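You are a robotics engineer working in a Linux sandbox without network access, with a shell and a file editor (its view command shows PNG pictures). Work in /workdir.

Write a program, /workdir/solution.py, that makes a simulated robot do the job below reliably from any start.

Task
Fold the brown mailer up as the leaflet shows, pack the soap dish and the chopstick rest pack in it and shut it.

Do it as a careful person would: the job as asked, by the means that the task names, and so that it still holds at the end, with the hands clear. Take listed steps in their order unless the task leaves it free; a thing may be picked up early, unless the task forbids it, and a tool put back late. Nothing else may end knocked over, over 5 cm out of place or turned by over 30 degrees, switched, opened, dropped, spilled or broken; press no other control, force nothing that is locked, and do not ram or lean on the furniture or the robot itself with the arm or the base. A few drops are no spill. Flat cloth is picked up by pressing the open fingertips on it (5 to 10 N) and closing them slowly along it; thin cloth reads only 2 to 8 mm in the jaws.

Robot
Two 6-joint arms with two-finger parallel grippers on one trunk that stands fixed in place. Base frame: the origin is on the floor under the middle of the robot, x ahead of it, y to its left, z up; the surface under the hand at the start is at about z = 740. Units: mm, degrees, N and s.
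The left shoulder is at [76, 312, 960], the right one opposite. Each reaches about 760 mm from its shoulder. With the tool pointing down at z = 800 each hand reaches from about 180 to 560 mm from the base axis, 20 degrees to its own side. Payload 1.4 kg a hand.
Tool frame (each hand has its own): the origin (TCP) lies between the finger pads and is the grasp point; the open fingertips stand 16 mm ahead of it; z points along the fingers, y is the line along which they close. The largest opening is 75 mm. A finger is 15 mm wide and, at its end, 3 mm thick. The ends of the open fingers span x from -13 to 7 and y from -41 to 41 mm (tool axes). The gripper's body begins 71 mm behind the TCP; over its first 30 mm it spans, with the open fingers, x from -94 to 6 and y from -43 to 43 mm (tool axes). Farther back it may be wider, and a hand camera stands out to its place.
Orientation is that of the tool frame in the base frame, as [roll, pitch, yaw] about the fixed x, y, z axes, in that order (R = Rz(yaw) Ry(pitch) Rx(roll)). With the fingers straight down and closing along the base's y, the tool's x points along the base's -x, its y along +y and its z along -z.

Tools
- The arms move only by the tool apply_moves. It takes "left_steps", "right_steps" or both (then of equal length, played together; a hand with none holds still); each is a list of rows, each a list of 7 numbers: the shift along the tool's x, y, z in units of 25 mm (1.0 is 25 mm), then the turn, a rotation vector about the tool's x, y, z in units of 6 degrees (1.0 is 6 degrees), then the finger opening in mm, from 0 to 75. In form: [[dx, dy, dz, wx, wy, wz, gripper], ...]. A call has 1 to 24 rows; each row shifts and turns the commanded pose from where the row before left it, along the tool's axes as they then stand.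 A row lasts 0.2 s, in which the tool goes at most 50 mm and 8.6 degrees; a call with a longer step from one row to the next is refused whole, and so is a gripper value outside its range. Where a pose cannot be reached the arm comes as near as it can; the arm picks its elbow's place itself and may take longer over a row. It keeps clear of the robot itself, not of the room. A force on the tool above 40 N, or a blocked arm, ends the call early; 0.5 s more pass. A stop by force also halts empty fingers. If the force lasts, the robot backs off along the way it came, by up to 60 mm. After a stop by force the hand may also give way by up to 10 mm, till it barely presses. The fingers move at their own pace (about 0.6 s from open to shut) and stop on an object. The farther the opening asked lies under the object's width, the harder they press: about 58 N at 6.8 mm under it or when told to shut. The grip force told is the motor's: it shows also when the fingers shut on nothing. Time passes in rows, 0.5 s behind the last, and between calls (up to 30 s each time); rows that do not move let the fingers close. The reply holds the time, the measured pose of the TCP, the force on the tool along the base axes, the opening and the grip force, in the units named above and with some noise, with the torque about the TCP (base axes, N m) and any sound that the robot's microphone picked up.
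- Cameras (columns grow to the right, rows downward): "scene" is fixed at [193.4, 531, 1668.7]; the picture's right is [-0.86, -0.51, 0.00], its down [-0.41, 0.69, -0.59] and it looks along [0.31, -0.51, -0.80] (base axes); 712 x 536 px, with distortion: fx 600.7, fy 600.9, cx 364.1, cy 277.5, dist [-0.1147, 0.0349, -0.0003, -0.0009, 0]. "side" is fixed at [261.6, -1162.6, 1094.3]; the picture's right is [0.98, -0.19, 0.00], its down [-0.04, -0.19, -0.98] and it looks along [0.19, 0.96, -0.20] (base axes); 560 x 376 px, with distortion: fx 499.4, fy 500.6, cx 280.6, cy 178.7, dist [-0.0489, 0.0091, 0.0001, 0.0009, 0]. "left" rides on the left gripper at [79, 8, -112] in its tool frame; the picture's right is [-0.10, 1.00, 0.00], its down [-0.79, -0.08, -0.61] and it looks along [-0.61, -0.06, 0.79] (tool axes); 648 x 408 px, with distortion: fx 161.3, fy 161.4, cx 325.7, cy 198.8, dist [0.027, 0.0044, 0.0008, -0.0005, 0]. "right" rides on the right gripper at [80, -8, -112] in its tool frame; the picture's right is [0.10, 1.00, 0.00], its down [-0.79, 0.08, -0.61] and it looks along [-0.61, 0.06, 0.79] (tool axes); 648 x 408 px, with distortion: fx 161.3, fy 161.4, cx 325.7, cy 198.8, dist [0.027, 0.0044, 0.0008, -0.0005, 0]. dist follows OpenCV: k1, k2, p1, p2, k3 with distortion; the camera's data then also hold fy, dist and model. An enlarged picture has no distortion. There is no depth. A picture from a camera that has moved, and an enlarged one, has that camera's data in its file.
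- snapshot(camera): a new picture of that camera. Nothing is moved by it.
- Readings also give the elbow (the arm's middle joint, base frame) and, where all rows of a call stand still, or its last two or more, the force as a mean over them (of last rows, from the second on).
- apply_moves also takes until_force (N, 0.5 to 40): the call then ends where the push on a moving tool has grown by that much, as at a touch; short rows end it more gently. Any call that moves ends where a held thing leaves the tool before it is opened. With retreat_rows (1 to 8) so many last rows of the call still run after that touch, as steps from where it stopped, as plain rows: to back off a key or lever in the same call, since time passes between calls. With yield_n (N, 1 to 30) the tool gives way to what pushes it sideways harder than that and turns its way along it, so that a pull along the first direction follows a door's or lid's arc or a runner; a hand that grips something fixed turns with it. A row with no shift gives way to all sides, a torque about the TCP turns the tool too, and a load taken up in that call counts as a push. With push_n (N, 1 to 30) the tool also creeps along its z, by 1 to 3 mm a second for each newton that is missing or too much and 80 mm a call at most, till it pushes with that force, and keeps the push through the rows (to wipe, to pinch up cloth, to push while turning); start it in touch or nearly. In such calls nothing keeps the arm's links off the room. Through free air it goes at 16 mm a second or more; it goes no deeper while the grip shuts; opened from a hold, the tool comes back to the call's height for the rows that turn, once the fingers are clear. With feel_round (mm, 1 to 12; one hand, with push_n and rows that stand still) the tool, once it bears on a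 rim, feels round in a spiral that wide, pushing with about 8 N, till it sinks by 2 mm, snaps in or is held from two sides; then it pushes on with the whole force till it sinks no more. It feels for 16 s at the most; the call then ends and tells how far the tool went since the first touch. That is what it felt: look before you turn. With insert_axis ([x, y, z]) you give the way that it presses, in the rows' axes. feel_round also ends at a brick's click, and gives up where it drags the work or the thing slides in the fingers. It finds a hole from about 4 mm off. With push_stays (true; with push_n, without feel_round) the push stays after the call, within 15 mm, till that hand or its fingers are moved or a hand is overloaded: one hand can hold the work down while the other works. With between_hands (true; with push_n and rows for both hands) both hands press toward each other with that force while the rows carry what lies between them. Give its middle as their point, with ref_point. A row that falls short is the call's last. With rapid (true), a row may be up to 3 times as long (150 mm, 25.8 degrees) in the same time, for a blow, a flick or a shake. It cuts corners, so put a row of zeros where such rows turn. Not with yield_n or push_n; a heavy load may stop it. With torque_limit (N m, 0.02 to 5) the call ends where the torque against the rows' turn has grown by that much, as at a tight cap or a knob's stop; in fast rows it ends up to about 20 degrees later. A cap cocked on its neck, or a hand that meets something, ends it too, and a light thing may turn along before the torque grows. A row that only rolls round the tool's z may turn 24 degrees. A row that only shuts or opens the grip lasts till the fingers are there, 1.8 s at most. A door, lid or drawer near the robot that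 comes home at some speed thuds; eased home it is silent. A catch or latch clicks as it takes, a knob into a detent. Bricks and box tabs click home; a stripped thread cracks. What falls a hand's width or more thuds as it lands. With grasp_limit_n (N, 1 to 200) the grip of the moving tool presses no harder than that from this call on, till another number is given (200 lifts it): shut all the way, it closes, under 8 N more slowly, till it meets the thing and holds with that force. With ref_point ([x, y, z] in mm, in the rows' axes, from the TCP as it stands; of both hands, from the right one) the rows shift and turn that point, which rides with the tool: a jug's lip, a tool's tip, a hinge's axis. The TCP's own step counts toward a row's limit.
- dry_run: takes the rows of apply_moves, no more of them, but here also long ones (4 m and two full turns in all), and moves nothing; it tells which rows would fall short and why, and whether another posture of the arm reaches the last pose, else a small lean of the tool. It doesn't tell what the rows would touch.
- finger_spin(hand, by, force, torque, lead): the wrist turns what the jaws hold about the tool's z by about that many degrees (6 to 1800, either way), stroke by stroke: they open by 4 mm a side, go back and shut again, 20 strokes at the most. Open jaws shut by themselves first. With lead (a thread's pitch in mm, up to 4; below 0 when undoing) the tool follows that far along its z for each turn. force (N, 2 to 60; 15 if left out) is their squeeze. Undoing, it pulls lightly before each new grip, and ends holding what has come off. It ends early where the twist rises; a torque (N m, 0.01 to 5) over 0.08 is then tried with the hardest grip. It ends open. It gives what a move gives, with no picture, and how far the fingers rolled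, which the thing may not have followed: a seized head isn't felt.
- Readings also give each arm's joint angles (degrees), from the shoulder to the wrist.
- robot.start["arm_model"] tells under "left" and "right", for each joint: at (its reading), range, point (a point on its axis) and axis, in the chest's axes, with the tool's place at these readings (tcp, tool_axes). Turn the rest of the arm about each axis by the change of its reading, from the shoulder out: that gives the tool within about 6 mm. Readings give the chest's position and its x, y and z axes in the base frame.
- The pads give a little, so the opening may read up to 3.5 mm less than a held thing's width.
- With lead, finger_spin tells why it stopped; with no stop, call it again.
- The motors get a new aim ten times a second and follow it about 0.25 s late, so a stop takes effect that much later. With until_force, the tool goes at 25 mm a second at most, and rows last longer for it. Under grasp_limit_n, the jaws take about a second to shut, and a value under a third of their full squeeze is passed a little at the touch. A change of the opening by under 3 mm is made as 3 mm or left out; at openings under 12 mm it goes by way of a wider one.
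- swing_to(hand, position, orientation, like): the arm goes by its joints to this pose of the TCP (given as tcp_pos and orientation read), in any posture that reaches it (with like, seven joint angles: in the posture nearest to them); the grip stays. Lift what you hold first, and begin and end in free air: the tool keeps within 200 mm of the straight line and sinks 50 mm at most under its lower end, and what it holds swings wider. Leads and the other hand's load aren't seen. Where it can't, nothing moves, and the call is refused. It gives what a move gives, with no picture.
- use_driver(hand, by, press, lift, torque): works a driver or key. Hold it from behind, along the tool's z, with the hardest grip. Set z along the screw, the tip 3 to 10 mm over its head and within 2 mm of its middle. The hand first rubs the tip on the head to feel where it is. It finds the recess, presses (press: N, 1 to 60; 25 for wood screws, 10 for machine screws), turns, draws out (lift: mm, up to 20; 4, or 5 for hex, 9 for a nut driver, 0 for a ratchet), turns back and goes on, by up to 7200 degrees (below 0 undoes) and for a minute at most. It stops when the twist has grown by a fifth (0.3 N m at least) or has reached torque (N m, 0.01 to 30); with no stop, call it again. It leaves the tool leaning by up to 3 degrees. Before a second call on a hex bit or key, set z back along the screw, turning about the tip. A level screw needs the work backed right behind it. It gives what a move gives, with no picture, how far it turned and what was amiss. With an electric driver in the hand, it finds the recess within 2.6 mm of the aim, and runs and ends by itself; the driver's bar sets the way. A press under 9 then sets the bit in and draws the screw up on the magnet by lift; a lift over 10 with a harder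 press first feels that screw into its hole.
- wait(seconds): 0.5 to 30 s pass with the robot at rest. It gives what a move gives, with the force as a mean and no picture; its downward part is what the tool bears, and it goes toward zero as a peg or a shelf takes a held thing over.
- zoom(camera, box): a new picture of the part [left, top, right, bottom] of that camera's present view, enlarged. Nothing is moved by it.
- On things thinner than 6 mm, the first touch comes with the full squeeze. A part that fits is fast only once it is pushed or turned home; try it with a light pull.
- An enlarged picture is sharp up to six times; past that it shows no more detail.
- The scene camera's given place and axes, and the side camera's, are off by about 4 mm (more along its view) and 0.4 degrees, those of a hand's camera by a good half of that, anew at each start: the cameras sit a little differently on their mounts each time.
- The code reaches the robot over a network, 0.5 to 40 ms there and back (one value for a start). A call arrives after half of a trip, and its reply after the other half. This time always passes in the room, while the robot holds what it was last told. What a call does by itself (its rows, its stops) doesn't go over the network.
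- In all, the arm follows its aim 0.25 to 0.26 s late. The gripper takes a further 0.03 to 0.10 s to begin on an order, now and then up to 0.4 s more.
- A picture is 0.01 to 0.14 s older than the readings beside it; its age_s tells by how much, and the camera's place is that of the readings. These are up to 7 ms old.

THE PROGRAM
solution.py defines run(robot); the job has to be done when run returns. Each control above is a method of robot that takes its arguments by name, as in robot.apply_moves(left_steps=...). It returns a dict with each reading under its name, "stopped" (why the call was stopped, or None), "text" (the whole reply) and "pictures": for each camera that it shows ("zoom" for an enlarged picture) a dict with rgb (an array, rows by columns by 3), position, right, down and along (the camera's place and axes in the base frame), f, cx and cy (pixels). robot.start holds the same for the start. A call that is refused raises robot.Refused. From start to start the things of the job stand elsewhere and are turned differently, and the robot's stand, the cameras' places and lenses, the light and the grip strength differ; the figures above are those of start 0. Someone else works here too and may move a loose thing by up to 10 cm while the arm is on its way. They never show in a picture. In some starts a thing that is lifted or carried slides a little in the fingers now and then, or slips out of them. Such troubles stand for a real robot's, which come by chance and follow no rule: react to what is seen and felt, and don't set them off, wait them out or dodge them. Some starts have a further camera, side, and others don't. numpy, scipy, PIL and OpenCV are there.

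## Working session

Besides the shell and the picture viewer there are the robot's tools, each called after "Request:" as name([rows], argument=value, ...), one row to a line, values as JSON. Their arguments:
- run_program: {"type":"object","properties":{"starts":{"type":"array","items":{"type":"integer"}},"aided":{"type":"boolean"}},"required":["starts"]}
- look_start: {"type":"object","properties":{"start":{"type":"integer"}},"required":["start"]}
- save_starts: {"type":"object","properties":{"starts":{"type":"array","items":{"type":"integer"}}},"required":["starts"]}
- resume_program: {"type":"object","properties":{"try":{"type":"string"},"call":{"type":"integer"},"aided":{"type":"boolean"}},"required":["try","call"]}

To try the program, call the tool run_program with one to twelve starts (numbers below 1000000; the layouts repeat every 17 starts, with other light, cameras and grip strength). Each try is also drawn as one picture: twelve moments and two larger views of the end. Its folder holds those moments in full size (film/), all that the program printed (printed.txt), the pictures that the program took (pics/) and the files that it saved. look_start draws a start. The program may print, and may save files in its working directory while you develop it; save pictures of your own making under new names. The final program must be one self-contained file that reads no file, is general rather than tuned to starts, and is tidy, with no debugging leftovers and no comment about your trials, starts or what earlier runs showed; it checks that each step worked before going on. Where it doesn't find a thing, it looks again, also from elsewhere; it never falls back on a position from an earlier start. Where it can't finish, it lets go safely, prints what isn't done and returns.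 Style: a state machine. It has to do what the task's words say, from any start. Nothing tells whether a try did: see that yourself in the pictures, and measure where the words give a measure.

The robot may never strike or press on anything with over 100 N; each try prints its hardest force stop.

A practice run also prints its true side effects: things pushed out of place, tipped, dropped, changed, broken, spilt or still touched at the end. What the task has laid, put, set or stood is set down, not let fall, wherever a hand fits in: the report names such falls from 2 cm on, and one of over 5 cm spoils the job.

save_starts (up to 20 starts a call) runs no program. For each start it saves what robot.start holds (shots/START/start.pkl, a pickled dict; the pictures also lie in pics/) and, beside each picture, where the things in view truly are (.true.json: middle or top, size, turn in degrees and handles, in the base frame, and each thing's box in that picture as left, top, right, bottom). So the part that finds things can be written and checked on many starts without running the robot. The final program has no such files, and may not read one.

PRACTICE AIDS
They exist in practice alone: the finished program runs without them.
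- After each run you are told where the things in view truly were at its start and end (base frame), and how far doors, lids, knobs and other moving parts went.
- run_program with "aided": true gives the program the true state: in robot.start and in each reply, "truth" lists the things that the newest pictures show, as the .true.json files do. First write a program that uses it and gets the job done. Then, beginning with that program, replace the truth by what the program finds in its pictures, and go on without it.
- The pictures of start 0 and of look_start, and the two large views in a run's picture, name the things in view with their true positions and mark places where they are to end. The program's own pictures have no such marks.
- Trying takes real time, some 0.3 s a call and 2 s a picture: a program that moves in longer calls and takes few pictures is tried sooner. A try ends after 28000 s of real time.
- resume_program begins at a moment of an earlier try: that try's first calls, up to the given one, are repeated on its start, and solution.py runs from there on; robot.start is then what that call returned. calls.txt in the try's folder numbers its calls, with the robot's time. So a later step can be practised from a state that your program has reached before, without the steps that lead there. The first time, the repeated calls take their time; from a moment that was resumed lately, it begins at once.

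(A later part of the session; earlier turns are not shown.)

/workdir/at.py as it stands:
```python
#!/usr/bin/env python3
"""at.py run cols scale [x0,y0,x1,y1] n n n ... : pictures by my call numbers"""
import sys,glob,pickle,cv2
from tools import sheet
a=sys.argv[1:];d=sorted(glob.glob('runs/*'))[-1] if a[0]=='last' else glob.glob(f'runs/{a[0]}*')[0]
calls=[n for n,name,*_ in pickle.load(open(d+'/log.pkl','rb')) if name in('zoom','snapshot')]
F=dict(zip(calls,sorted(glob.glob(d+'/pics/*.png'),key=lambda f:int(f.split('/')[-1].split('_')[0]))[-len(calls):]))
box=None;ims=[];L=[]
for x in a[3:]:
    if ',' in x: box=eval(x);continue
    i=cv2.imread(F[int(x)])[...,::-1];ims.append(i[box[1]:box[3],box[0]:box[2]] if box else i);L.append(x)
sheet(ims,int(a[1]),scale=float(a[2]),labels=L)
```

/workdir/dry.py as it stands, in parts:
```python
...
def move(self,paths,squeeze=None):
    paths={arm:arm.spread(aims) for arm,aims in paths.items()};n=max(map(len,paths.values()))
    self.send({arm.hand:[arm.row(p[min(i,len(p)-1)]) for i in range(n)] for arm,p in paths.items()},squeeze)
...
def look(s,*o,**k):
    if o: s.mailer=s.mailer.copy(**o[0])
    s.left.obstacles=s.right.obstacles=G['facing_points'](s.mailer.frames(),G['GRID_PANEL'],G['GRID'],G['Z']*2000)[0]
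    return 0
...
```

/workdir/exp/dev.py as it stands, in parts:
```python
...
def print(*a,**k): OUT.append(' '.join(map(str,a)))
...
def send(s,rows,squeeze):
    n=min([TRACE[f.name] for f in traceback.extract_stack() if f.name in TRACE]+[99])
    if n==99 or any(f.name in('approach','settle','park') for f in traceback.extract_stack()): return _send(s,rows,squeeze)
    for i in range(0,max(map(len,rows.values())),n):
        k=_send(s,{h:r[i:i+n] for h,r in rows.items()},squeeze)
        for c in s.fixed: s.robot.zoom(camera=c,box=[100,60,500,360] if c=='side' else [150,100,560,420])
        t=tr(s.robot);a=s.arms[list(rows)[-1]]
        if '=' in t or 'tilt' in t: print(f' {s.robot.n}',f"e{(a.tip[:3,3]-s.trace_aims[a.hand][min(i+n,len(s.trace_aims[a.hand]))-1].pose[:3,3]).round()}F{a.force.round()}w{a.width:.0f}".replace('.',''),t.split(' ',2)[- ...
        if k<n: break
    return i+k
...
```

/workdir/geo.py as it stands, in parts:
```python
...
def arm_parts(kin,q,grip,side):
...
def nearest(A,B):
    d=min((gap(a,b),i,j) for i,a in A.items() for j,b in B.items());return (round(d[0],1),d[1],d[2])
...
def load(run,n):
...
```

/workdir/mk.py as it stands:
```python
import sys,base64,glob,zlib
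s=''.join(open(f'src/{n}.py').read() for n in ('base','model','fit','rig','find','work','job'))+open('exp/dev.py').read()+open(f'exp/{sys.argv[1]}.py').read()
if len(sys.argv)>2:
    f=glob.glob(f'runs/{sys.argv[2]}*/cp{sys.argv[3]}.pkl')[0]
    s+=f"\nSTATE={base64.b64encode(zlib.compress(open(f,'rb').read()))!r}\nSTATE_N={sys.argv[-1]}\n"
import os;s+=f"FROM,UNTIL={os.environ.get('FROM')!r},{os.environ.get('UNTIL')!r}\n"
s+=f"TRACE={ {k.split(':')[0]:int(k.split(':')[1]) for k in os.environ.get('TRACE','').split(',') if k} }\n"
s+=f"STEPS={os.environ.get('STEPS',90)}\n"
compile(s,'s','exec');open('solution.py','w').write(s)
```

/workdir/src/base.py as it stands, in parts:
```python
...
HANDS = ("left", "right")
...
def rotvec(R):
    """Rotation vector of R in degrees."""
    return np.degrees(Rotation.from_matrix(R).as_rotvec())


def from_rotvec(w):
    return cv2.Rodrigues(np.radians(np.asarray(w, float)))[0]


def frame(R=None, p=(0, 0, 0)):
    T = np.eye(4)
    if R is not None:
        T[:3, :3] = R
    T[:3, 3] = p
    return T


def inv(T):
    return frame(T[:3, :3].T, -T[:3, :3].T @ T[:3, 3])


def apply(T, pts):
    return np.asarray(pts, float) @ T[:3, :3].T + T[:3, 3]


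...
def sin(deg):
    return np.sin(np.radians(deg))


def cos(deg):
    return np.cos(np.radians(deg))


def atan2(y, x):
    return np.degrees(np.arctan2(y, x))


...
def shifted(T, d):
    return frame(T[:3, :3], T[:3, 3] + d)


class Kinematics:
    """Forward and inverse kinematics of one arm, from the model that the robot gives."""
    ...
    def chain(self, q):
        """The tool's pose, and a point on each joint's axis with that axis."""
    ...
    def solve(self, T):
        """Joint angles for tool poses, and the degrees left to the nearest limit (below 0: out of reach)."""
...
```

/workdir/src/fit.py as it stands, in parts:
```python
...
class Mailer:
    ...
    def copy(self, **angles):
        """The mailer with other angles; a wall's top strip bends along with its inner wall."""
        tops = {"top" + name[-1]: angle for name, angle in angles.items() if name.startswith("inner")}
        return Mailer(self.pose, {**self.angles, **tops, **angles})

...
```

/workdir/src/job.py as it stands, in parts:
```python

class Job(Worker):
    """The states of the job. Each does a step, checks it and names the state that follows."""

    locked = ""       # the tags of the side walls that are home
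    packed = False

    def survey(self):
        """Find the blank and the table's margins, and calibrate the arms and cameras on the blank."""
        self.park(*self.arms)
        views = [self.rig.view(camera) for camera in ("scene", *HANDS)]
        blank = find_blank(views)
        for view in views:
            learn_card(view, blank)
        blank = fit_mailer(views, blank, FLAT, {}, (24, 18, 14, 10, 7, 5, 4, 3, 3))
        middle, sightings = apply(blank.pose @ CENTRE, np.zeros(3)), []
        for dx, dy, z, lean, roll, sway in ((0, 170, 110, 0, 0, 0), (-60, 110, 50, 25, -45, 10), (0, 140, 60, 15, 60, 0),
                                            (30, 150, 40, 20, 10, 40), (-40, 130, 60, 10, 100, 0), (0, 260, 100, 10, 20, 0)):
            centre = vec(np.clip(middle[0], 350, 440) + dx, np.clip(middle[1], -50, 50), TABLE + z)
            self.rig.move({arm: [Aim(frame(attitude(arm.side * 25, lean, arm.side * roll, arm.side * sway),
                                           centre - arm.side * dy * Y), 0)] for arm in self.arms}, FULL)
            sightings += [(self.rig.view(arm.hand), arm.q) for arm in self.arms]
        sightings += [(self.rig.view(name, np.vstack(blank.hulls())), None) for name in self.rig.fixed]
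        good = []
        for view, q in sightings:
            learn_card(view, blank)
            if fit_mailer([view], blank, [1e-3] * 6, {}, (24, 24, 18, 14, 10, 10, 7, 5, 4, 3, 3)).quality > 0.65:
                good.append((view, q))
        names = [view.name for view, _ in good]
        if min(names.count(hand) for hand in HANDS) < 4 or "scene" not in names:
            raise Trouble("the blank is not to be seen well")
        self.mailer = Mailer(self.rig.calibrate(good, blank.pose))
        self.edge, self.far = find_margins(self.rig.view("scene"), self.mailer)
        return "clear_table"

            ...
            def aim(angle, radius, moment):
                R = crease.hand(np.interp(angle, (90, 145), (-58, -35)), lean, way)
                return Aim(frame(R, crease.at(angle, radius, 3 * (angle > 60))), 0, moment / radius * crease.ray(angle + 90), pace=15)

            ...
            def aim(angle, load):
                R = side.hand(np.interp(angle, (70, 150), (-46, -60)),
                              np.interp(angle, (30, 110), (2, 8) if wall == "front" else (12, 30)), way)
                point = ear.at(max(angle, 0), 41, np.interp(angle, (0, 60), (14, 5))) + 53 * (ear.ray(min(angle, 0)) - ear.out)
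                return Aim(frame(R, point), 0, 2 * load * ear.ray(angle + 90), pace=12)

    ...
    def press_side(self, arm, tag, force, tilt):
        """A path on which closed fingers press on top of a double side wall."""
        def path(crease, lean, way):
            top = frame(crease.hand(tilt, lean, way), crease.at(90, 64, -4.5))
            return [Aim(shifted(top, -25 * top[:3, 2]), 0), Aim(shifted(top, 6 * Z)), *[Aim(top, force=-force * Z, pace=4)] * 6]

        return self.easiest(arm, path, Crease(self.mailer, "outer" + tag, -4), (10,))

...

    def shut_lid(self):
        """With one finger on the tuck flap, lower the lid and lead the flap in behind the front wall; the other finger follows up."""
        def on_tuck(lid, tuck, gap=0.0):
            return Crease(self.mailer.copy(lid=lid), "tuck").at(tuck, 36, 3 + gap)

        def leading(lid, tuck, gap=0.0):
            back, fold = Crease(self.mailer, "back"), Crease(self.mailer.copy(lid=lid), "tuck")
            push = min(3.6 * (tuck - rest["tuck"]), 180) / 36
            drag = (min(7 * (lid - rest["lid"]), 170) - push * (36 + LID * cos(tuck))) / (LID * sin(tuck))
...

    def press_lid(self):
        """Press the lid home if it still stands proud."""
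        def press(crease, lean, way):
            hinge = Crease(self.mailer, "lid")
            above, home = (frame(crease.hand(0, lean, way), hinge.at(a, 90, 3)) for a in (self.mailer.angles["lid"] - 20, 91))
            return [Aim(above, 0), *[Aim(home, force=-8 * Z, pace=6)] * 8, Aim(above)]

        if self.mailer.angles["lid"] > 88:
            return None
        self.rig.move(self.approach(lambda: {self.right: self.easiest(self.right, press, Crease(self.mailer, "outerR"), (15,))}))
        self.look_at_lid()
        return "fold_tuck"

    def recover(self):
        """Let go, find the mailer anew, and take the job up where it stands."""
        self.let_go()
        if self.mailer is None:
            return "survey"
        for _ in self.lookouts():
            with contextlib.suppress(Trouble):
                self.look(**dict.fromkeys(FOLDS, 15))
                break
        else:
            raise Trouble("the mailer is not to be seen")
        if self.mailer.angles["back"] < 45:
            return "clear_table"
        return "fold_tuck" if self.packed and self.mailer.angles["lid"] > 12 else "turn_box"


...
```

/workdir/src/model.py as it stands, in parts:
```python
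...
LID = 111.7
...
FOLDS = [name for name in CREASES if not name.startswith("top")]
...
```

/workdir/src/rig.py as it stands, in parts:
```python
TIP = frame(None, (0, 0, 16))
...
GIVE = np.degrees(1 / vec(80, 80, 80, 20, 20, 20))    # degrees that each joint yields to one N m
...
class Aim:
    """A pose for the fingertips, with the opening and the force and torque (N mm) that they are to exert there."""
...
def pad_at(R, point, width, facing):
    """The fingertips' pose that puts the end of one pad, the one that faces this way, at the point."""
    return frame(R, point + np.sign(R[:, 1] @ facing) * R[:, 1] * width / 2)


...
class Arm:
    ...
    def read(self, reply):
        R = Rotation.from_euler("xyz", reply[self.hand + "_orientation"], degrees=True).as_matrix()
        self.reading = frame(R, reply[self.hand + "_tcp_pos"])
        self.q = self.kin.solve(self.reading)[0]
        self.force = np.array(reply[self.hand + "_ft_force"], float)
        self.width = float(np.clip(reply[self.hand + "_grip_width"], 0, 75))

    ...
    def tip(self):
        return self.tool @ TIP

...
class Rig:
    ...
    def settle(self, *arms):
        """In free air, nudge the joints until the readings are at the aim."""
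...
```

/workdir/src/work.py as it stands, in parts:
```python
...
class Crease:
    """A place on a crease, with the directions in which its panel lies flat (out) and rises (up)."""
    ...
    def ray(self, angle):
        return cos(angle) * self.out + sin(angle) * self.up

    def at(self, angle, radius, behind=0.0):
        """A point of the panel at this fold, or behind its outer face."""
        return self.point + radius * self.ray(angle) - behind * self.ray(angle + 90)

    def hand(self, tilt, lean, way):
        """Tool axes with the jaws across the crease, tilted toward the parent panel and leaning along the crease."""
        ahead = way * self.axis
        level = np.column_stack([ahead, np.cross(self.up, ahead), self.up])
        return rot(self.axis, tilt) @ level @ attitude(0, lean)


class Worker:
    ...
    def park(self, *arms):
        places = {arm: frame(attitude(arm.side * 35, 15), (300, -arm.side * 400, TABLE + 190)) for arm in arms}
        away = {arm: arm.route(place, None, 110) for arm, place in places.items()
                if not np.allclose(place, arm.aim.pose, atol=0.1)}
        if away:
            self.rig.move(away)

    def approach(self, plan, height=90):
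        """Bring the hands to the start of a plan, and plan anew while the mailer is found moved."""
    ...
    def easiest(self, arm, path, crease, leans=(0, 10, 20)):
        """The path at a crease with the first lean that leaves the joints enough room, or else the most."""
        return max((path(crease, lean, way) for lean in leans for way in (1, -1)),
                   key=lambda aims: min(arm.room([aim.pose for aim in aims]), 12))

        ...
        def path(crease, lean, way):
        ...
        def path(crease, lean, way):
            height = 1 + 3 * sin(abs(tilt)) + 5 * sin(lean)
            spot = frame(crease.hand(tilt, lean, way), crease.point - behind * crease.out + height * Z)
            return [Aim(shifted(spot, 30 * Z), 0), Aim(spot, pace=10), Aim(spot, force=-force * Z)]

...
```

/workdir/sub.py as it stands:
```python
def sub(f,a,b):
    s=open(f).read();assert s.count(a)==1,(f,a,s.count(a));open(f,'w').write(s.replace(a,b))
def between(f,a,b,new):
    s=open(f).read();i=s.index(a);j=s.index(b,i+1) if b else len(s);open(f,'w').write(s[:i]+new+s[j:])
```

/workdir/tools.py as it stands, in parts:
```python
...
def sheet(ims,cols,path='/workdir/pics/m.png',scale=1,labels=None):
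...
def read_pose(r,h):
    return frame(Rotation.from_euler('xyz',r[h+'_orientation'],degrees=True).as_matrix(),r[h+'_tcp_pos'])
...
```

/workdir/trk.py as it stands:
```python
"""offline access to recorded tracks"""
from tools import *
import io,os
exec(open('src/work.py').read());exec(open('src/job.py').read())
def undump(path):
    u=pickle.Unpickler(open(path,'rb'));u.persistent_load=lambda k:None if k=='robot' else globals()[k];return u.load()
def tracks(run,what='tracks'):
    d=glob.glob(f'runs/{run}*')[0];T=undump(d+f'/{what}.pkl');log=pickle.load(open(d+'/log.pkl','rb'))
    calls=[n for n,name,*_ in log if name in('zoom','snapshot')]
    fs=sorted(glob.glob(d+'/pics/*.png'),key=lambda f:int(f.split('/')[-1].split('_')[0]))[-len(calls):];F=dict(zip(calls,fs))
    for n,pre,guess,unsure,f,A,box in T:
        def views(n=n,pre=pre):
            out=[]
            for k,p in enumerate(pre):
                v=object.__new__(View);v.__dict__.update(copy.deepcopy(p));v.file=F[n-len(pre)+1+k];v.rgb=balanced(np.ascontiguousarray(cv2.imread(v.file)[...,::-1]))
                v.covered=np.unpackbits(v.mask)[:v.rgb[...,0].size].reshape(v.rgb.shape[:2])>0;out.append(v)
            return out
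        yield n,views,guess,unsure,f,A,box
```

```bash
cd /workdir && ./p
```

```text
## 062_start0
==shut_lid 648  665 e[1 0 2]F[-2 -3 -1]w70 lid=7 tuck=55
 668 e[0 0 2]F[0 0 1]w70 lid=13 tuck=58
 671 e[0 0 2]F[3 2 1]w70 lid=17 tuck=66
 674 e[1 0 2]F[-0 0 1]w70 back=91 lid=22 tuck=71
 677 e[2 0 3]F[0 0 2]w70 lid=27 tuck=75
 680 e[0 0 1]F[-1 -1 2]w70 lid=36 tuck=77
 683 e[2 -0 1]F[2 1 2]w70 lid=43
 686 e[-0 -2 -1]F[1 3 3]w64 lid=45 tuck=86
 689 e[-2 -2 -3]F[-3 -1 2]w57 tuck=96
 692 e[-4 -3 -4]F[-1 1 2]w52 lid=47 tuck=107
 695 e[-1 -3 -2]F[-2 0 1]w52 lid=45 tuck=110
[702] q.73.67 406,-3,-90 lid=44 tuck=111
 705 e[10 -1 8]F[-3 -2 2]w52 lid=40 tuck=116
 ! 709 stopped in row 3 (right hand): the held thing left the tool
 711 e[31 0 29]F[1 1 2]w45 lid=33 tuck=125
 714 e[32 2 29]F[0 -0 0]w56 tuck=71
 717 e[43 4 37]F[-2 -4 5]w57 lid=23 tuck=68
 720 e[55 7 35]F[-1 -3 6]w55 lid=10 tuck=87
 723 e[58 8 31]F[-0 -2 7]w55 lid=7 tuck=95
 726 e[-4 2 -2]F[1 0 -1]w0 tilt1 lid=-5 tuck=100
 729 e[-4 2 -2]F[1 -0 -0]w0 tilt5 back=89 lid=-10
 ! 730 right hand out of reach, approached as far as the arm can: row 5 (row 5: joint 4 at its end (1 is at the shoulder); short by 20.0
TROUBLE 730 a pose was out of reach shut_lid:1745 look_at_lid:1749
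==recover 730
```

```bash
cd /workdir && cat > lq.py <<'E'
#!/usr/bin/env python3
import sys,geo
from tools import *
d=glob.glob(f'runs/{sys.argv[1]}*')[0]
for n,name,kw,r in pickle.load(open(d+'/log.pkl','rb')):
    if name=='apply_moves' and int(sys.argv[2])<=n<=int(sys.argv[3]):
        C=[geo.arm_parts(a.kin,np.array(r[a.hand+'_joint angles'])[Kinematics.USED],r[a.hand+'_grip_width'],a.side) for a in (geo.L,geo.R)]
        print(n,*[f"{h[0]}{np.round(r[h+'_joint angles']).astype(int)[Kinematics.USED]} M{r[h+'_wrist_torque']}" for h in HANDS if h+'_steps' in kw],geo.nearest(*C),*[geo.nearest(c,geo.SLAB)[:2] for c in C])
E
chmod +x lq.py; ./lq.py 062 693 722; ./at.py 062 3 0.7 700 708 714
```

```text
693 r[ 50  21 114  13 101 -46] M[-0.02, 0.13, -0.01] (61.6, 'h8', 'h7') (97.4, 'upper') (102.2, 'upper')
696 r[ 51  21 114  13 101 -46] M[0.01, 0.13, 0.03] (61.5, 'h8', 'h6') (97.4, 'upper') (102.2, 'upper')
697 r[ 51  21 114  13 101 -46] M[0.03, 0.12, 0.01] (60.9, 'h8', 'h6') (97.4, 'upper') (102.1, 'upper')
698 r[ 51  21 114  13 101 -46] M[-0.03, 0.1, 0.0] (59.6, 'h8', 'h6') (97.4, 'upper') (102.0, 'upper')
703 r[ 51  22 117   6 104 -47] M[0.02, -0.01, 0.11] (57.2, 'h8', 'h7') (97.4, 'upper') (101.7, 'upper')
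706 r[ 51  23 119   2 106 -47] M[0.0, -0.04, 0.03] (54.2, 'h8', 'h6') (97.4, 'upper') (101.2, 'upper')
709 r[ 51  24 118  -1 107 -48] M[-0.01, 0.04, -0.02] (50.0, 'h8', 'h6') (97.5, 'upper') (100.7, 'upper')
712 r[ 48  24 110  13  99 -46] M[0.0, -0.11, 0.01] (54.4, 'h8', 'h7') (97.5, 'upper') (100.2, 'upper')
715 r[ 44  28  98  29  89 -46] M[-0.08, -0.41, -0.06] (54.6, 'h8', 'h2') (97.5, 'upper') (98.1, 'upper')
718 r[ 41  36  85  40  81 -48] M[0.05, -0.51, -0.1] (48.2, 'h8', 'h2') (97.5, 'upper') (94.1, 'upper')
721 r[ 39  39  80  44  79 -48] M[-0.05, -0.53, -0.17] (45.9, 'h8', 'h2') (97.5, 'upper') (92.4, 'upper')
```

View /workdir/pics/m.png

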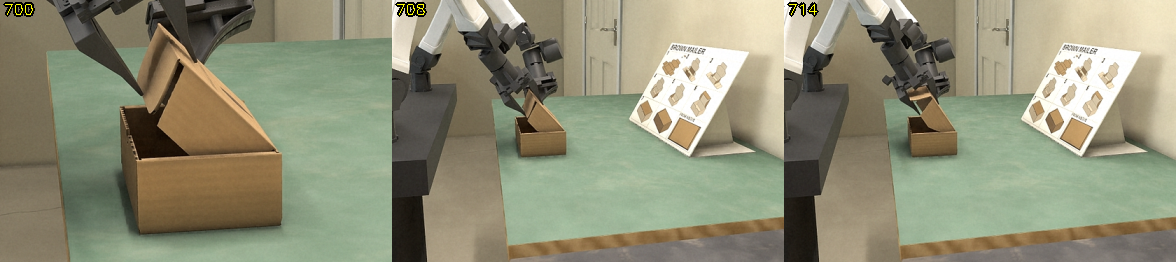

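```bash
cd /workdir && python3 - <<'E'
from tools import *
T=None
for n,name,kw,r in pickle.load(open('runs/062_start0/log.pkl','rb')):
    if name=='apply_moves' and 690<=n<=712:
        P=read_pose(r,'right')
        if T is not None:
            C=T.copy()
            for row in kw['right_steps']: C=C@frame(from_rotvec(np.array(row[3:6])*6),np.array(row[:3])*25)
            print(n,list(kw),'cmd',(C@TIP-T@TIP)[:3,3],rotvec(C[:3,:3]@T[:3,:3].T),'got',(P@TIP-T@TIP)[:3,3],rotvec(P[:3,:3]@T[:3,:3].T),row[6],r['right_grip_width'],r['right_grasp_force'])
        T=P
E
```

```text
693 ['right_steps'] cmd [-3.4  0.8 -6. ] [ 0.4 -3.  -0.3] got [-2.3 -0.3 -6.7] [ 0.2 -3.1 -0.2] 52.0 51.5 0.7
696 ['right_steps'] cmd [0.9 1.9 1. ] [-0.1 -0.3  0. ] got [0.2 0.2 0.7] [-0.2 -0.4 -0.2] 52.0 51.5 0.2
697 ['right_steps'] cmd [0.7 1.8 0.5] [ 0.  -0.1  0.2] got [0.1 0.1 0.5] [-0.1 -0.   0. ] 52.0 51.5 0.1
698 ['right_steps'] cmd [0.7 1.8 0.2] [ 0.1 -0.1  0.2] got [ 0.5  0.4 -1.1] [-0.2 -0.   0.1] 52.0 51.5 1.0
703 ['right_steps'] cmd [ -4.5  -5.8 -17.1] [-0.3 -1.5 -0.3] got [ 7.5  1.2 -3.5] [ 1.  -4.4 -0.7] 52.0 51.8 2.2
706 ['right_steps'] cmd [  0.8   1.9 -10.2] [ 0.6 -0.7 -0.3] got [ 3.8  0.6 -6.3] [ 0.7 -1.9 -0.4] 52.0 51.8 2.3
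709 ['right_steps'] cmd [ 0.7  3.5 -3.7] [ 0.6  0.8 -0. ] got [11.6  1.2  3.9] [ 0.  -2.4 -0.5] 45.814133072284974 44.9 4.3
712 ['right_steps'] cmd [-11.3  -1.5  -8.7] [-0.3 11.9  0.5] got [-5.6  1.2 -0.4] [ 0.5 10.   0.2] 55.8335860674999 55.8 0.8
```

```bash
cd /workdir && python3 - <<'E'
from tools import *
import geo
for n,name,kw,r in pickle.load(open('runs/062_start0/log.pkl','rb')):
    if name=='apply_moves' and 709<=n<=728:
        P=read_pose(r,'right')
        if n==709: C=P.copy();print(r['text'][:300])
        else:
            for row in kw['right_steps']: C=C@frame(from_rotvec(np.array(row[3:6])*6),np.array(row[:3])*25)
        print(n,'cmd',(C@TIP)[:3,3],'got',(P@TIP)[:3,3],geo.R.kin.solve(C)[0]-geo.R.kin.solve(P)[0],r['right_ft_force'])
E
python3 - <<'E'
import os,sys;os.chdir('/workdir');sys.path.insert(0,'.')
from trk import *
for n,views,g,u,f,A,box in tracks('062'): print(n,f.pose[:3,3],round(f.yaw),{k:round(f.angles[k]) for k in('front','back','lid','tuck')},round(f.support))
E
```

```text
time: 792.6
left_tcp_pos: [399.1, 97.9, 821.2]
left_orientation: [-145.5, 7.1, -174.0]
left_ft_force: [-0.4, -0.5, -0.2]
left_wrist_torque: [-0.07, -0.03, -0.02]
left_grip_width: 0.0
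left_grasp_force: 44.7
left_joint angles: [16.5, 29.2, 0.0, 113.6, 16.4, 61.0, 25.8]
left_elbow: [202.9, 257.9, 1189.
709 cmd [411.2  -2.6 843.6] got [411.2  -2.6 843.6] [0. 0. 0. 0. 0. 0.] [1.0, 1.4, 1.9]
712 cmd [400.   -4.1 835. ] got [405.6  -1.4 843.3] [-0.1  0.7 -0.   1.2 -1.   0.1] [0.5, -0.4, 0.4]
715 cmd [380.1  -7.2 823.7] got [409.9  -0.2 851.2] [ 0.5  2.4  0.7  3.9 -3.4  1.5] [-2.5, -3.8, 5.4]
718 cmd [379.2  -9.2 813.1] got [420.7   3.1 843.3] [ 0.6  3.   0.9  5.8 -3.8  1.5] [-1.0, -2.9, 5.8]
721 cmd [379.5  -9.6 809.6] got [423.4   3.4 837.5] [ 0.8  2.7  1.3  6.  -3.5  1.3] [-0.1, -1.5, 7.1]
724 cmd [409.2  -6.5 838.1] got [421.9   3.1 843.4] [ 0.2  0.9 -0.5  3.7  0.4  0.3] [-1.4, -1.8, 1.9]
727 cmd [433.6  -5.9 863.9] got [429.3  -5.6 854.8] [-0.1 -0.7 -0.9  0.4  0.6  0.1] [-4.1, -2.5, -2.7]
653 [406.    0.4 740.4] -90 {'front': 89, 'back': 92, 'lid': 2, 'tuck': 55} 546
702 [406.2  -0.1 740.4] -90 {'front': 89, 'back': 91, 'lid': 44, 'tuck': 112} 356
702 [406.2   0.  740.4] -90 {'front': 89, 'back': 91, 'lid': 43, 'tuck': 61} 306
```

```bash
cd /workdir && python3 - <<'E'
from tools import *
import geo
np.set_printoptions(precision=2)
for n,name,kw,r in pickle.load(open('runs/062_start0/log.pkl','rb')):
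    if name=='apply_moves' and 709<=n<=724:
        P=read_pose(r,'right')
        if n==709: C=P.copy();print(r['text'].split('\n')[-3:],r['stopped'],len(kw['right_steps']));continue
        for row in kw['right_steps']: C=C@frame(from_rotvec(np.array(row[3:6])*6),np.array(row[:3])*25)
        k=geo.R.kin;q=k.solve(P)[0];tau=(k.solve(C)[0]-q)/GIVE;_,pts,ax=k.chain(q)
        J=np.c_[np.cross(ax,P[:3,3]-pts)/1000,ax]
        print(n,-np.linalg.solve(J,tau),r['right_ft_force'],r['right_wrist_torque'],r['left_tcp_pos'],r['left_ft_force'])
E
./at.py 062 3 1.6 130,70,330,270 711 714 717 720 723 726
```

```text
['chest position: [0.0, -0.1, 959.9]', 'chest axes: [[1.0, 0.0, 0.0], [0.0, 1.0, 0.0], [0.0, 0.0, 1.0]]', 'stopped in row 3 (right hand): the held thing left the tool; the commanded pose is now the measured one'] stopped in row 3 (right hand): the held thing left the tool; the commanded pose is now the measured one 3
712 [-3.27 -2.87  0.28  0.69 -1.22  0.15] [0.5, -0.4, 0.4] [0.0, -0.11, 0.01] [399.2, 98.2, 820.9] [-0.2, -0.6, -0.3]
715 [-5.69 -7.86  2.07  1.68 -3.11  0.29] [-2.5, -3.8, 5.4] [-0.08, -0.41, -0.06] [399.2, 98.2, 820.9] [-0.1, 0.0, 0.3]
718 [-9.3  -9.65  0.84  2.58 -4.63 -0.19] [-1.0, -2.9, 5.8] [0.05, -0.51, -0.1] [399.2, 98.3, 820.9] [-0.2, 0.1, -0.5]
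721 [-5.78 -6.87  1.33  1.97 -3.77 -0.36] [-0.1, -1.5, 7.1] [-0.05, -0.53, -0.17] [399.2, 98.3, 820.9] [0.4, 0.0, 0.2]
724 [-13.16  -9.35  -5.32   3.39  -4.08  -0.75] [-1.4, -1.8, 1.9] [0.4, -0.25, -0.16] [393.0, 111.9, 840.0] [1.1, 0.2, -0.7]
```

View /workdir/pics/m.png

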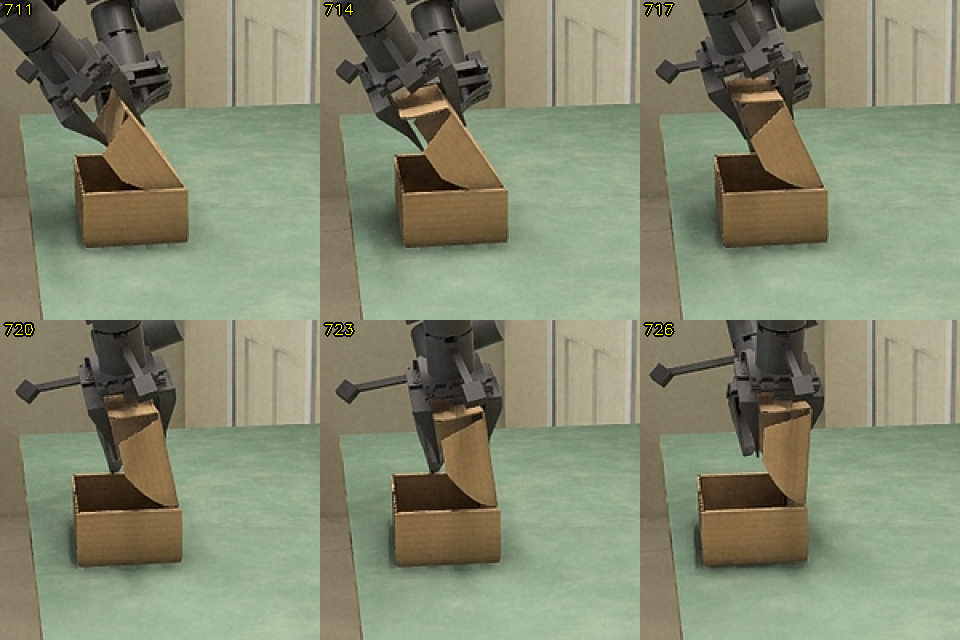

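```bash
cd /workdir && ./p 060 | cut -c1-150 | tail -12; ./at.py 062 3 0.75 699 701 702
```

```text
 764 e[-1 -0 2]F[2 3 3]w70 lid=51
 767 e[-4 -1 -1]F[-0 1 3]w61 lid=54 tuck=85
 770 e[-7 -1 -6]F[-3 1 2]w52 lid=58 tuck=100
 773 e[-8 -1 -6]F[-2 3 2]w52 tuck=103
[777] q.76.71 422,-11,-93
 780 e[-6 -1 -5]F[-4 0 2]w52 lid=68 tuck=106
 783 e[-4 -1 -4]F[-4 -0 2]w52 lid=76
 786 e[6 -4 -0]F[-3 -3 0]w56 lid=74 tuck=101
 789 e[7 -3 -2]F[-1 -1 2]w54 lid=83 tuck=96
 792 e[7 -3 -1]F[-2 -1 4]w53 lid=91 tuck=88
[802] q.79.54.79.79 423,-11,-92
== None cp802 t798
```

View /workdir/pics/m.png

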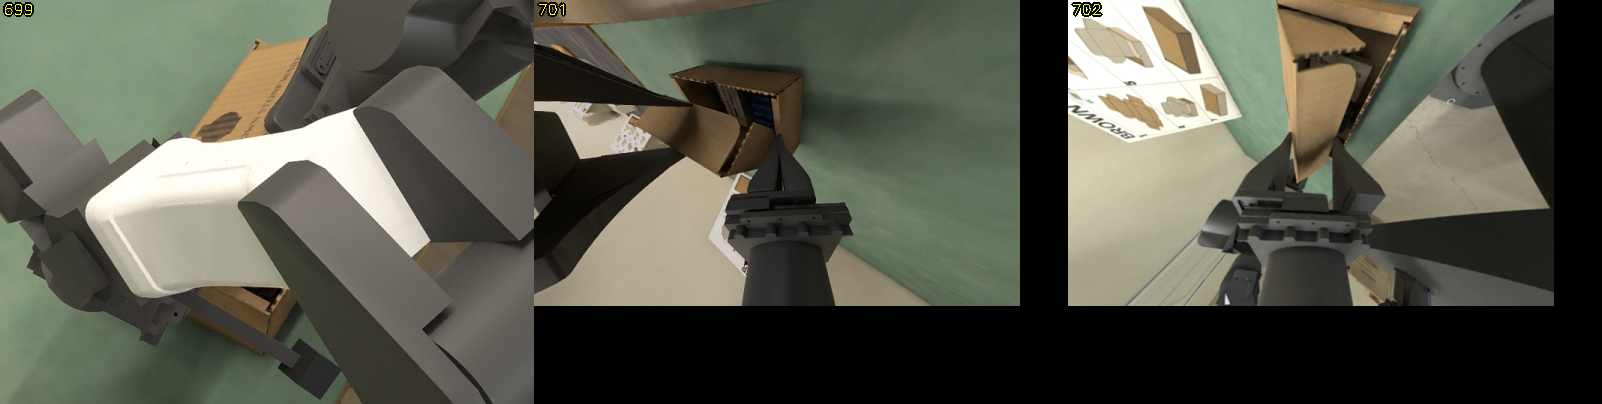

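```bash
cd /workdir && python3 - <<'E'
from trk import *
for n,views,g,u,f,A,box in tracks('062'):
    if n==702:
        V=views();print({k:round(v) for k,v in A.items()})
        ims=[cv2.resize(np.clip(V[2].rgb[80:250,170:380]*1.6,0,255).astype(np.uint8),None,fx=3.2,fy=3.2,interpolation=cv2.INTER_CUBIC),cv2.resize(np.clip(V[3].rgb[0:260,250:480]*1.3,0,255).astype(np.uint8),None,fx=2.1,fy=2.1,interpolation=cv2.INTER_CUBIC)]
        sheet(ims,2);break
job,_,_=undump('runs/062_start0/cp648.pkl')
for n,name,kw,r in pickle.load(open('runs/062_start0/log.pkl','rb')):
    if n in(657,698):
        for a in job.arms: a.read(r);print(n,apply(inv(f.pose),a.tip[:3,3]))
E
```

```text
{'back': 91, 'front': 90, 'back_earL': 90, 'front_earL': 90, 'innerL': 88, 'wingL': 93, 'outerL': 90, 'topL': 91, 'lid': 44, 'wingR': 90, 'topR': 93, 'tuck': 111}
657 [-95.2  -4.3  72.4]
657 [  1.9  51.9 210.9]
698 [-97.2  -7.6  62.2]
698 [  2.2 -19.1 109.7]
```

View /workdir/pics/m.png

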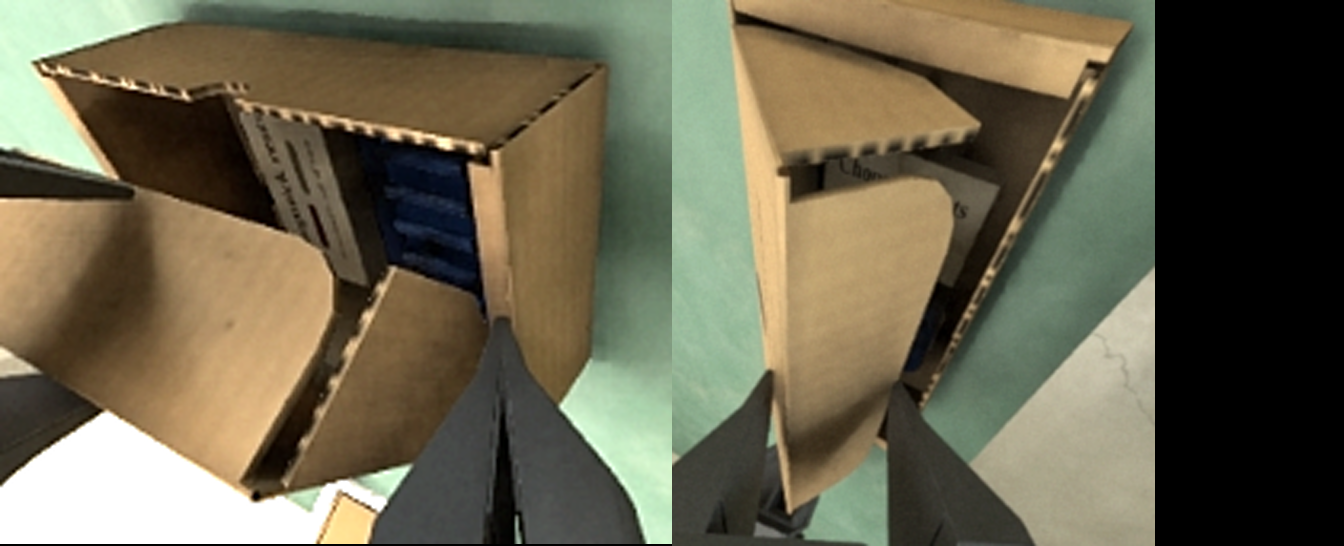

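```bash
cd /workdir
cat > e.py <<'E'
from sub import *
between('src/job.py','    def shut_lid','    def press_lid','''    def astride_fold(self, lid, tuck, rest, gap=0.0, slack=0.0):
        """An aim with one fingertip on the tuck flap and one on the lid; gap and slack take them off these faces."""
        back, hinge, fold = Crease(self.mailer, "back"), Crease(self.mailer, "lid"), Crease(self.mailer.copy(lid=lid), "tuck")
        near, far = fold.at(tuck, 30, 3 + gap), hinge.at(lid, LID - 38, 3)
        on_tuck = np.clip(3.6 * (tuck - rest["tuck"]), 0, 170) / 30 * (gap == 0)
        on_lid = max(0.0, min(7 * (lid - rest["lid"]), 180) - on_tuck * (30 + LID * cos(tuck))) / (LID - 38)
        R = back.hand(max(atan2((far - near)[2], (far - near) @ back.out), 0.6 * slack - 5), 18, -1)
        width = min(np.linalg.norm(far - near) + slack, 75)
        force = on_tuck * fold.ray(tuck + 90) + on_lid * hinge.ray(lid + 90)
        return Aim(pad_at(R, near, width, back.out), width, force, pace=6)

    def shut_lid(self):
        """Draw the lid down by its tuck flap, squeeze the flap in between the jaws, and lead it down behind the front wall."""
        def plan():
            rest.update(self.mailer.angles)
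            lid, tuck = rest["lid"], rest["tuck"]
            drawn = [*np.linspace((lid, tuck, 30), (max(lid, 24), tuck + 22, 25), 4), *np.linspace((45, tuck + 24, 15), (70, tuck + 25, 0), 4)]
            return {holder: self.press_side(holder, "L", 14, -32),
                    pusher: [*(self.astride_fold(lid, tuck, rest, gap, 30) for gap in (26, 8)),
                             *(self.astride_fold(a, t, rest, 0, slack) for a, t, slack in drawn)]}

        holder, pusher, rest = self.left, self.right, {}
        if self.mailer.angles["lid"] > 66:
            return "press_lid"
        paths = self.approach(plan, 150)
        self.rig.move({arm: path[:2] for arm, path in paths.items()})
        self.rig.settle(*self.arms)
        self.rig.move({arm: path[2:] for arm, path in paths.items()})
        rest["lid"], tuck, lack = 32, rest["tuck"] + 28, 0
        for _ in range(3):
            angles = np.linspace(tuck, max(tuck + lack, 116), 8)
            self.rig.move({pusher: [self.astride_fold(52, angle, rest) for angle in angles]})
            self.look(dict(lid=52, tuck=110), dict(lid=40, tuck=60), lid=5, tuck=8)
            tuck, lack = angles[-1], 114 - self.mailer.angles["tuck"]
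            if not 7 < lack < 35:
                break
        if lack <= 7:
            down = [self.astride_fold(a, tuck, rest) for a in (58, 63, 67, 71)]
            home = [self.astride_fold(a, t, rest, 1) for a, t in ((74, 90), (78, 45), (84, 10), (90, -8))]
            self.rig.move({pusher: [*down, *home, *[Aim(home[-1].pose, force=-7 * Z)] * 3]})
        self.rig.move({pusher: [Aim(shifted(pusher.aim.pose, 130 * Z - 45 * self.mailer.pose[:3, 1]), 75, pace=12)]})
        self.rig.move({holder: paths[holder][1::-1]})
        self.look(*LID_STATES, lid=6, tuck=5)
        return "fold_tuck"

''')
between('src/job.py','''        if self.mailer.angles["lid"] > 88:''','    def recover','''        self.park(*self.arms)
        self.look(*LID_STATES, lid=6, tuck=5)
        if self.mailer.angles["lid"] > 88:
            return None
        if self.mailer.angles["lid"] > 66:
            self.rig.move(self.approach(lambda: {self.right: self.easiest(self.right, press, Crease(self.mailer, "outerR"), (15,))}))
        return "fold_tuck"

''')
sub('src/job.py','''                self.look(**dict.fromkeys(FOLDS, 15))''','''                self.look({}, *LID_STATES * self.packed, **dict.fromkeys(FOLDS, 15))''')
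sub('src/job.py','''

class Job(Worker):''','''

LID_STATES = [dict(lid=88, tuck=91), dict(lid=70, tuck=100), dict(lid=40, tuck=58)]    # shut, ajar, sprung open


class Job(Worker):''')
E
python3 e.py; FROM=shut_lid STEPS=2 python3 mk.py dr2 && PANEL="front" python3 dry.py;  FROM=shut_lid STEPS=8 TRACE=shut_lid:4 python3 mk.py all 061_start0 648
```

```text
room(1, 'right', '[ 36.  52.  31.  76.  83. -55.]') approach:1096<shut_lid:1727
room(1, 'right', '[ 36.  52.  31.  76.  83. -55.]') shut_lid:1728
dry done 26 s
```

Request:
resume_program(try="061_start0", call=648, aided=true)

```text
start 0: the program ran to its end; ended at 940 s after 295 calls; force stops 0; side effects: none; picture: runs/063_start0/film.png
truly, at the start (base frame, mm): brown mailer middle [444.0, 57.0, 741.0], turned -72.0 degrees; soap dish middle [617.0, 342.0, 749.0], turned -66.0 degrees; brown mailer inside top [448.0, 58.0, 743.0], turned -72.0 degrees; chopstick rest pack middle [515.0, -277.0, 748.0], turned -124.0 degrees; brown mailer right front ear middle [400.0, -85.0, 741.0], turned to -0.0 degrees (shut 90.0, open 0.0); brown mailer front wall middle [362.0, 29.0, 741.0], turned to 0.0 degrees (shut 90.0, open 0.0); brown mailer right outer wall middle [485.0, -65.0, 741.0], turned to -0.0 degrees (shut 90.0, open 0.0); brown mailer right wall top middle [495.0, -97.0, 741.0], turned to 0.0 degrees (shut 90.0, open 0.0); brown mailer right inner wall middle [506.0, -128.0, 741.0], turned to 0.0 degrees (shut 90.0, open 0.0); brown mailer left front ear middle [325.0, 144.0, 741.0], turned to -0.0 degrees (shut 90.0, open 0.0); brown mailer right back ear middle [564.0, -30.0, 741.0], turned to 0.0 degrees (shut 90.0, open 0.0); brown mailer back wall middle [528.0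, 84.0, 741.0], turned to -0.0 degrees (shut 90.0, open 0.0); brown mailer left outer wall middle [404.0, 179.0, 741.0], turned to -0.0 degrees (shut 90.0, open 0.0); brown mailer left inner wall middle [383.0, 241.0, 741.0], turned to 0.0 degrees (shut 90.0, open 0.0); brown mailer left wall top middle [393.0, 210.0, 741.0], turned to 0.0 degrees (shut 90.0, open 0.0); brown mailer right lid wing middle [644.0, 8.0, 741.0], turned to 0.0 degrees (shut 90.0, open 0.0)
truly, at the end (base frame, mm): brown mailer middle [430.0, -2.0, 741.0], turned -79.0 degrees; soap dish middle [422.0, 33.0, 752.0], turned -170.0 degrees; brown mailer inside top [434.0, -1.0, 743.0], turned -79.0 degrees; chopstick rest pack middle [432.0, -35.0, 751.0], turned -171.0 degrees; brown mailer left lid wing middle [415.0, 83.0, 827.0], turned to 93.3 degrees (shut 90.0, open 0.0); brown mailer left wall top middle [411.0, 91.0, 801.0], turned to 91.4 degrees (shut 90.0, open 0.0); brown mailer left outer wall middle [411.0, 95.0, 772.0], turned to 89.5 degrees (shut 90.0, open 0.0); brown mailer left inner wall middle [412.0, 88.0, 772.0], turned to 88.0 degrees (shut 90.0, open 0.0); brown mailer tuck flap middle [384.0, -11.0, 878.0], turned to 53.7 degrees (shut 90.0, open 0.0); brown mailer lid middle [448.0, 2.0, 842.0], turned to 44.3 degrees (shut 90.0, open 0.0); brown mailer front wall middle [373.0, -13.0, 771.0], turned to 89.6 degrees (shut 90.0, open 0.0); brown mailer back wall middle [486.0, 9.0, 772.0], turned to 90.0 degrees (shut 90.0, open 0.0); brown mailer right lid wing middle [449.0, -87.0, 827.0], turned to 90.1 degrees (shut 90.0, open 0.0); brown mailer right wall top middle [449.0, -95.0, 801.0], turned to 92.9 degrees (shut 90.0, open 0.0); brown mailer right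 inner wall middle [448.0, -92.0, 772.0], turned to 86.4 degrees (shut 90.0, open 0.0); brown mailer right outer wall middle [450.0, -99.0, 772.0], turned to 89.5 degrees (shut 90.0, open 0.0)
truly, parts that move: brown mailer right front ear turns from 90 (shut) to 0 (open) degrees: -0 at the start, -0 to 89.5 on the way, 89.5 at the end; brown mailer front wall turns from 90 (shut) to 0 (open) degrees: 0 at the start, 0 to 89.6 on the way, 89.6 at the end; brown mailer right outer wall turns from 90 (shut) to 0 (open) degrees: -0 at the start, -0 to 89.6 on the way, 89.5 at the end; brown mailer right wall top turns from 90 (shut) to 0 (open) degrees: 0 at the start, 0 to 93.2 on the way, 92.9 at the end; brown mailer right inner wall turns from 90 (shut) to 0 (open) degrees: 0 at the start, 0 to 86.4 on the way, 86.4 at the end; brown mailer left front ear turns from 90 (shut) to 0 (open) degrees: -0 at the start, -0 to 90.1 on the way, 89.8 at the end; brown mailer right back ear turns from 90 (shut) to 0 (open) degrees: 0 at the start, 0 to 0 on the way, 0 at the end; brown mailer back wall turns from 90 (shut) to 0 (open) degrees: -0 at the start, -0 to 91.3 on the way, 90 at the end
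real 319 ==fold_tuck 943
```

```bash
cd /workdir && ./p
```

```text
## 063_start0
==shut_lid 648  662 e[-1 -0 1]F[4 1 2]w75 lid=10 tuck=55
 665 e[-2 -1 -0]F[2 2 1]w75 lid=18 tuck=61
 668 e[1 -1 1]F[2 1 3]w75 back=91 lid=24 tuck=68
 671 e[0 -1 0]F[-1 -2 1]w72 lid=32 tuck=73
 674 e[-0 -2 -2]F[-2 -0 1]w72 lid=43
 677 e[-0 -2 -2]F[-0 1 2]w66 lid=51 tuck=76
 680 e[-1 -2 -2]F[2 1 2]w61 lid=58
 683 e[2 -3 1]F[1 1 2]w56 lid=69 tuck=78
 686 e[2 -3 1]F[1 0 1]w56 lid=72
 689 e[-0 -3 0]F[-3 -1 1]w56 lid=61 tuck=73
 692 e[-2 -3 -1]F[3 4 1]w54 lid=58 tuck=75
 695 e[-8 -4 -5]F[-2 0 1]w43 lid=64 tuck=82
[702] q.73.47.74.74 407,-3,-90
 705 e[-16 -4 -10]F[-2 1 3]w35 lid=68 tuck=88
 708 e[-22 -5 -12]F[-4 -3 2]w26 lid=72 tuck=77
[718] q.39.41.42.43.45.40.48.57 412,-3,-88 BAD wingR:96/90
 721 e[-21 -8 -14]F[-4 -1 2]w22 tuck=70
 724 e[-23 -7 -9]F[-5 -3 2]w11 back=89 tuck=57
 727 e[-22 -6 -4]F[-3 -1 1]w10 lid=68 tuck=54
TROUBLE 743 the mailer is not to be seen as expected shut_lid:1735 look:1857
==recover 743 [760] q.32.32.34.38.43.48.63.60.60.67 425,-2,-81 lid=44 BAD wingR:104/90
==shut_lid 760  774 e[-6 -2 -4]F[-1 -0 1]w75 lid=49 tuck=57
 777 e[-6 -3 -4]F[-0 2 2]w67 lid=52 tuck=64
 780 e[-3 -3 -4]F[0 0 1]w62 lid=60 tuck=66
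 783 e[-2 -2 -1]F[2 2 1]w56 lid=69 tuck=69
 786 e[-1 -2 0]F[1 1 1]w56 lid=72
 789 e[-3 -3 -3]F[-6 -5 1]w56 lid=62
 792 e[-4 -4 -4]F[-1 2 1]w54 lid=58
 795 e[-12 -6 -8]F[-1 -0 2]w43 lid=64 tuck=77
[802] q.56.46.60.68 427,-2,-80 BAD wingL:98/93 wingR:98/90
 805 e[4 -1 -3]F[4 3 -0]w75 lid=44 tuck=54
[821] q.48.52.78 427,-2,-80 BAD wingR:97/90
==shut_lid 821  835 e[-5 -2 -5]F[-0 -0 2]w75 lid=49 tuck=59
 838 e[-7 -3 -6]F[0 0 2]w66 lid=53 tuck=65
 841 e[-3 -2 -3]F[0 1 2]w61 lid=61 tuck=68
 844 e[-1 -1 -1]F[3 4 1]w56 lid=70 tuck=70
 847 e[-0 -1 -0]F[1 1 0]w56 lid=72
 850 e[-2 -2 -2]F[-4 -2 0]w56 lid=62
 853 e[-4 -3 -4]F[0 1 2]w51 lid=60 tuck=72
 856 e[-11 -5 -8]F[1 4 1]w44 lid=65 tuck=76
 859 e[-12 -5 -10]F[-1 1 3]w42 lid=66
[863] q.61.43.69 429,-2,-79 BAD wingL:99/93 wingR:96/90
 866 e[5 -0 -3]F[-1 -1 -1]w75 lid=44 tuck=54
[882] q.48.52.81 429,-2,-79 BAD wingL:98/93 wingR:96/90
==shut_lid 882 [887] q.75 429,-2,-79 BAD wingR:95/90
 896 e[-5 -1 -3]F[-6 -3 -1]w75 lid=48 tuck=58
 899 e[-6 -1 -5]F[0 2 2]w66 lid=53 tuck=65
 902 e[-4 -1 -5]F[1 1 0]w61 lid=62 tuck=67
 905 e[-1 -1 -1]F[1 1 1]w56 lid=71
 908 e[-0 -0 -1]F[1 2 0]w56 lid=74
 911 e[-2 -1 -3]F[-6 -4 1]w56 lid=63
 914 e[-4 -2 -4]F[0 1 2]w54 lid=60 tuck=70
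 917 e[-11 -4 -8]F[-0 1 2]w43 lid=65 tuck=76
[924] q.55.48.72 430,-2,-79 BAD wingR:95/90
 927 e[5 1 -1]F[3 3 -1]w75 lid=44 tuck=54
[943] q.48.53.80 430,-2,-79 BAD wingR:95/90
==fold_tuck 943
```

```bash
cd /workdir && cat > e.py <<'E'
from sub import *
between('src/job.py','        near, far = fold.at(tuck, 30','    def shut_lid','''        near, far = fold.at(tuck, 33, 3 + gap), hinge.at(lid, LID - 35, 3)
        on_tuck = np.clip(4 * (tuck - rest["tuck"]), 0, 185) / 33 * (gap == 0)
        lacking = min(7 * (lid - rest["lid"]), 180) - on_tuck * (33 + LID * cos(tuck))
        closing = fold.ray(tuck) / (LID * sin(tuck)) if slack else hinge.ray(lid + 90) / (LID - 35)
        R = back.hand(max(atan2((far - near)[2], (far - near) @ back.out), 20 - 0.3 * lid), 18, -1)
        width = min(np.linalg.norm(far - near) + slack, 75)
        return Aim(pad_at(R, near, width, back.out), width, on_tuck * fold.ray(tuck + 90) + lacking * closing, pace=6)

''')
between('src/job.py','            drawn = [','            return {holder: self.press_side(holder, "L"','''            drawn = [*np.linspace((lid, tuck), (lid + 20, tuck + 22), 4), *np.linspace((lid + 24, tuck + 22), (68, tuck + 25), 4)]
''')
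sub('src/job.py','''*(self.astride_fold(a, t, rest, 0, slack) for a, t, slack in drawn)''','''*(self.astride_fold(a, t, rest, 0, 14) for a, t in drawn)''')
sub('src/job.py','rest, gap, 30)','rest, gap, 14)')
between('src/job.py','''        rest["lid"], tuck, lack = 32''','''        self.rig.move({holder: paths[holder][1::-1]})
        self.look(*LID''','''        rest["lid"], tuck, lack = 32, rest["tuck"] + 30, 0
        for _ in range(3):
            angles = np.linspace(tuck, np.clip(tuck + lack, 120, 145), 8)
            self.rig.move({pusher: [self.astride_fold(46, angle, rest, 0, 14) for angle in angles]})
            self.look(dict(lid=52, tuck=110), dict(lid=60, tuck=85), dict(lid=40, tuck=58), lid=5, tuck=7)
            tuck, lack = angles[-1], 114 - self.mailer.angles["tuck"]
            if not 7 < lack < 35:
                break
        if lack <= 7:
            down = [self.astride_fold(a, tuck, rest) for a in (46, 46, 52, 58, 63, 67, 71)]
            home = [self.astride_fold(a, t, rest, 1) for a, t in ((74, 90), (78, 45), (84, 10), (90, -8))]
            self.rig.move({pusher: [*down, *home, *[Aim(home[-1].pose, force=-7 * Z)] * 3]})
        free = shifted(pusher.aim.pose, 5 * Z)
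        self.rig.move({pusher: [Aim(free), *[Aim(free, 75)] * 2, Aim(shifted(free, 125 * Z - 45 * self.mailer.pose[:3, 1]), pace=15)]})
''')
sub('exp/dev.py',"""print(f' {s.robot.n}',f"e{(a.tip[:3,3]-s.trace_aims[a.hand][min(i+n,len(s.trace_aims[a.hand]))-1].pose[:3,3]).round()}F{a.force.round()}w{a.width:.0f}".replace('.',''),t.split(' ',2)[-1])""","""print(f' {s.robot.n}',f"e{(a.tip[:3,3]-s.trace_aims[a.hand][min(i+n,len(s.trace_aims[a.hand]))-1].pose[:3,3]).round().astype(int)}{a.force.round() if np.linalg.norm(a.force)>9 else ''}w{a.width:.0f}".replace('.',''),t.split(' ',2)[-1])""")
E
python3 e.py; FROM=shut_lid STEPS=2 python3 mk.py dr2 && PANEL="front" python3 dry.py;  FROM=shut_lid STEPS=1 TRACE=shut_lid:4 python3 mk.py all 061_start0 648
```

```text
dry done 28 s
```

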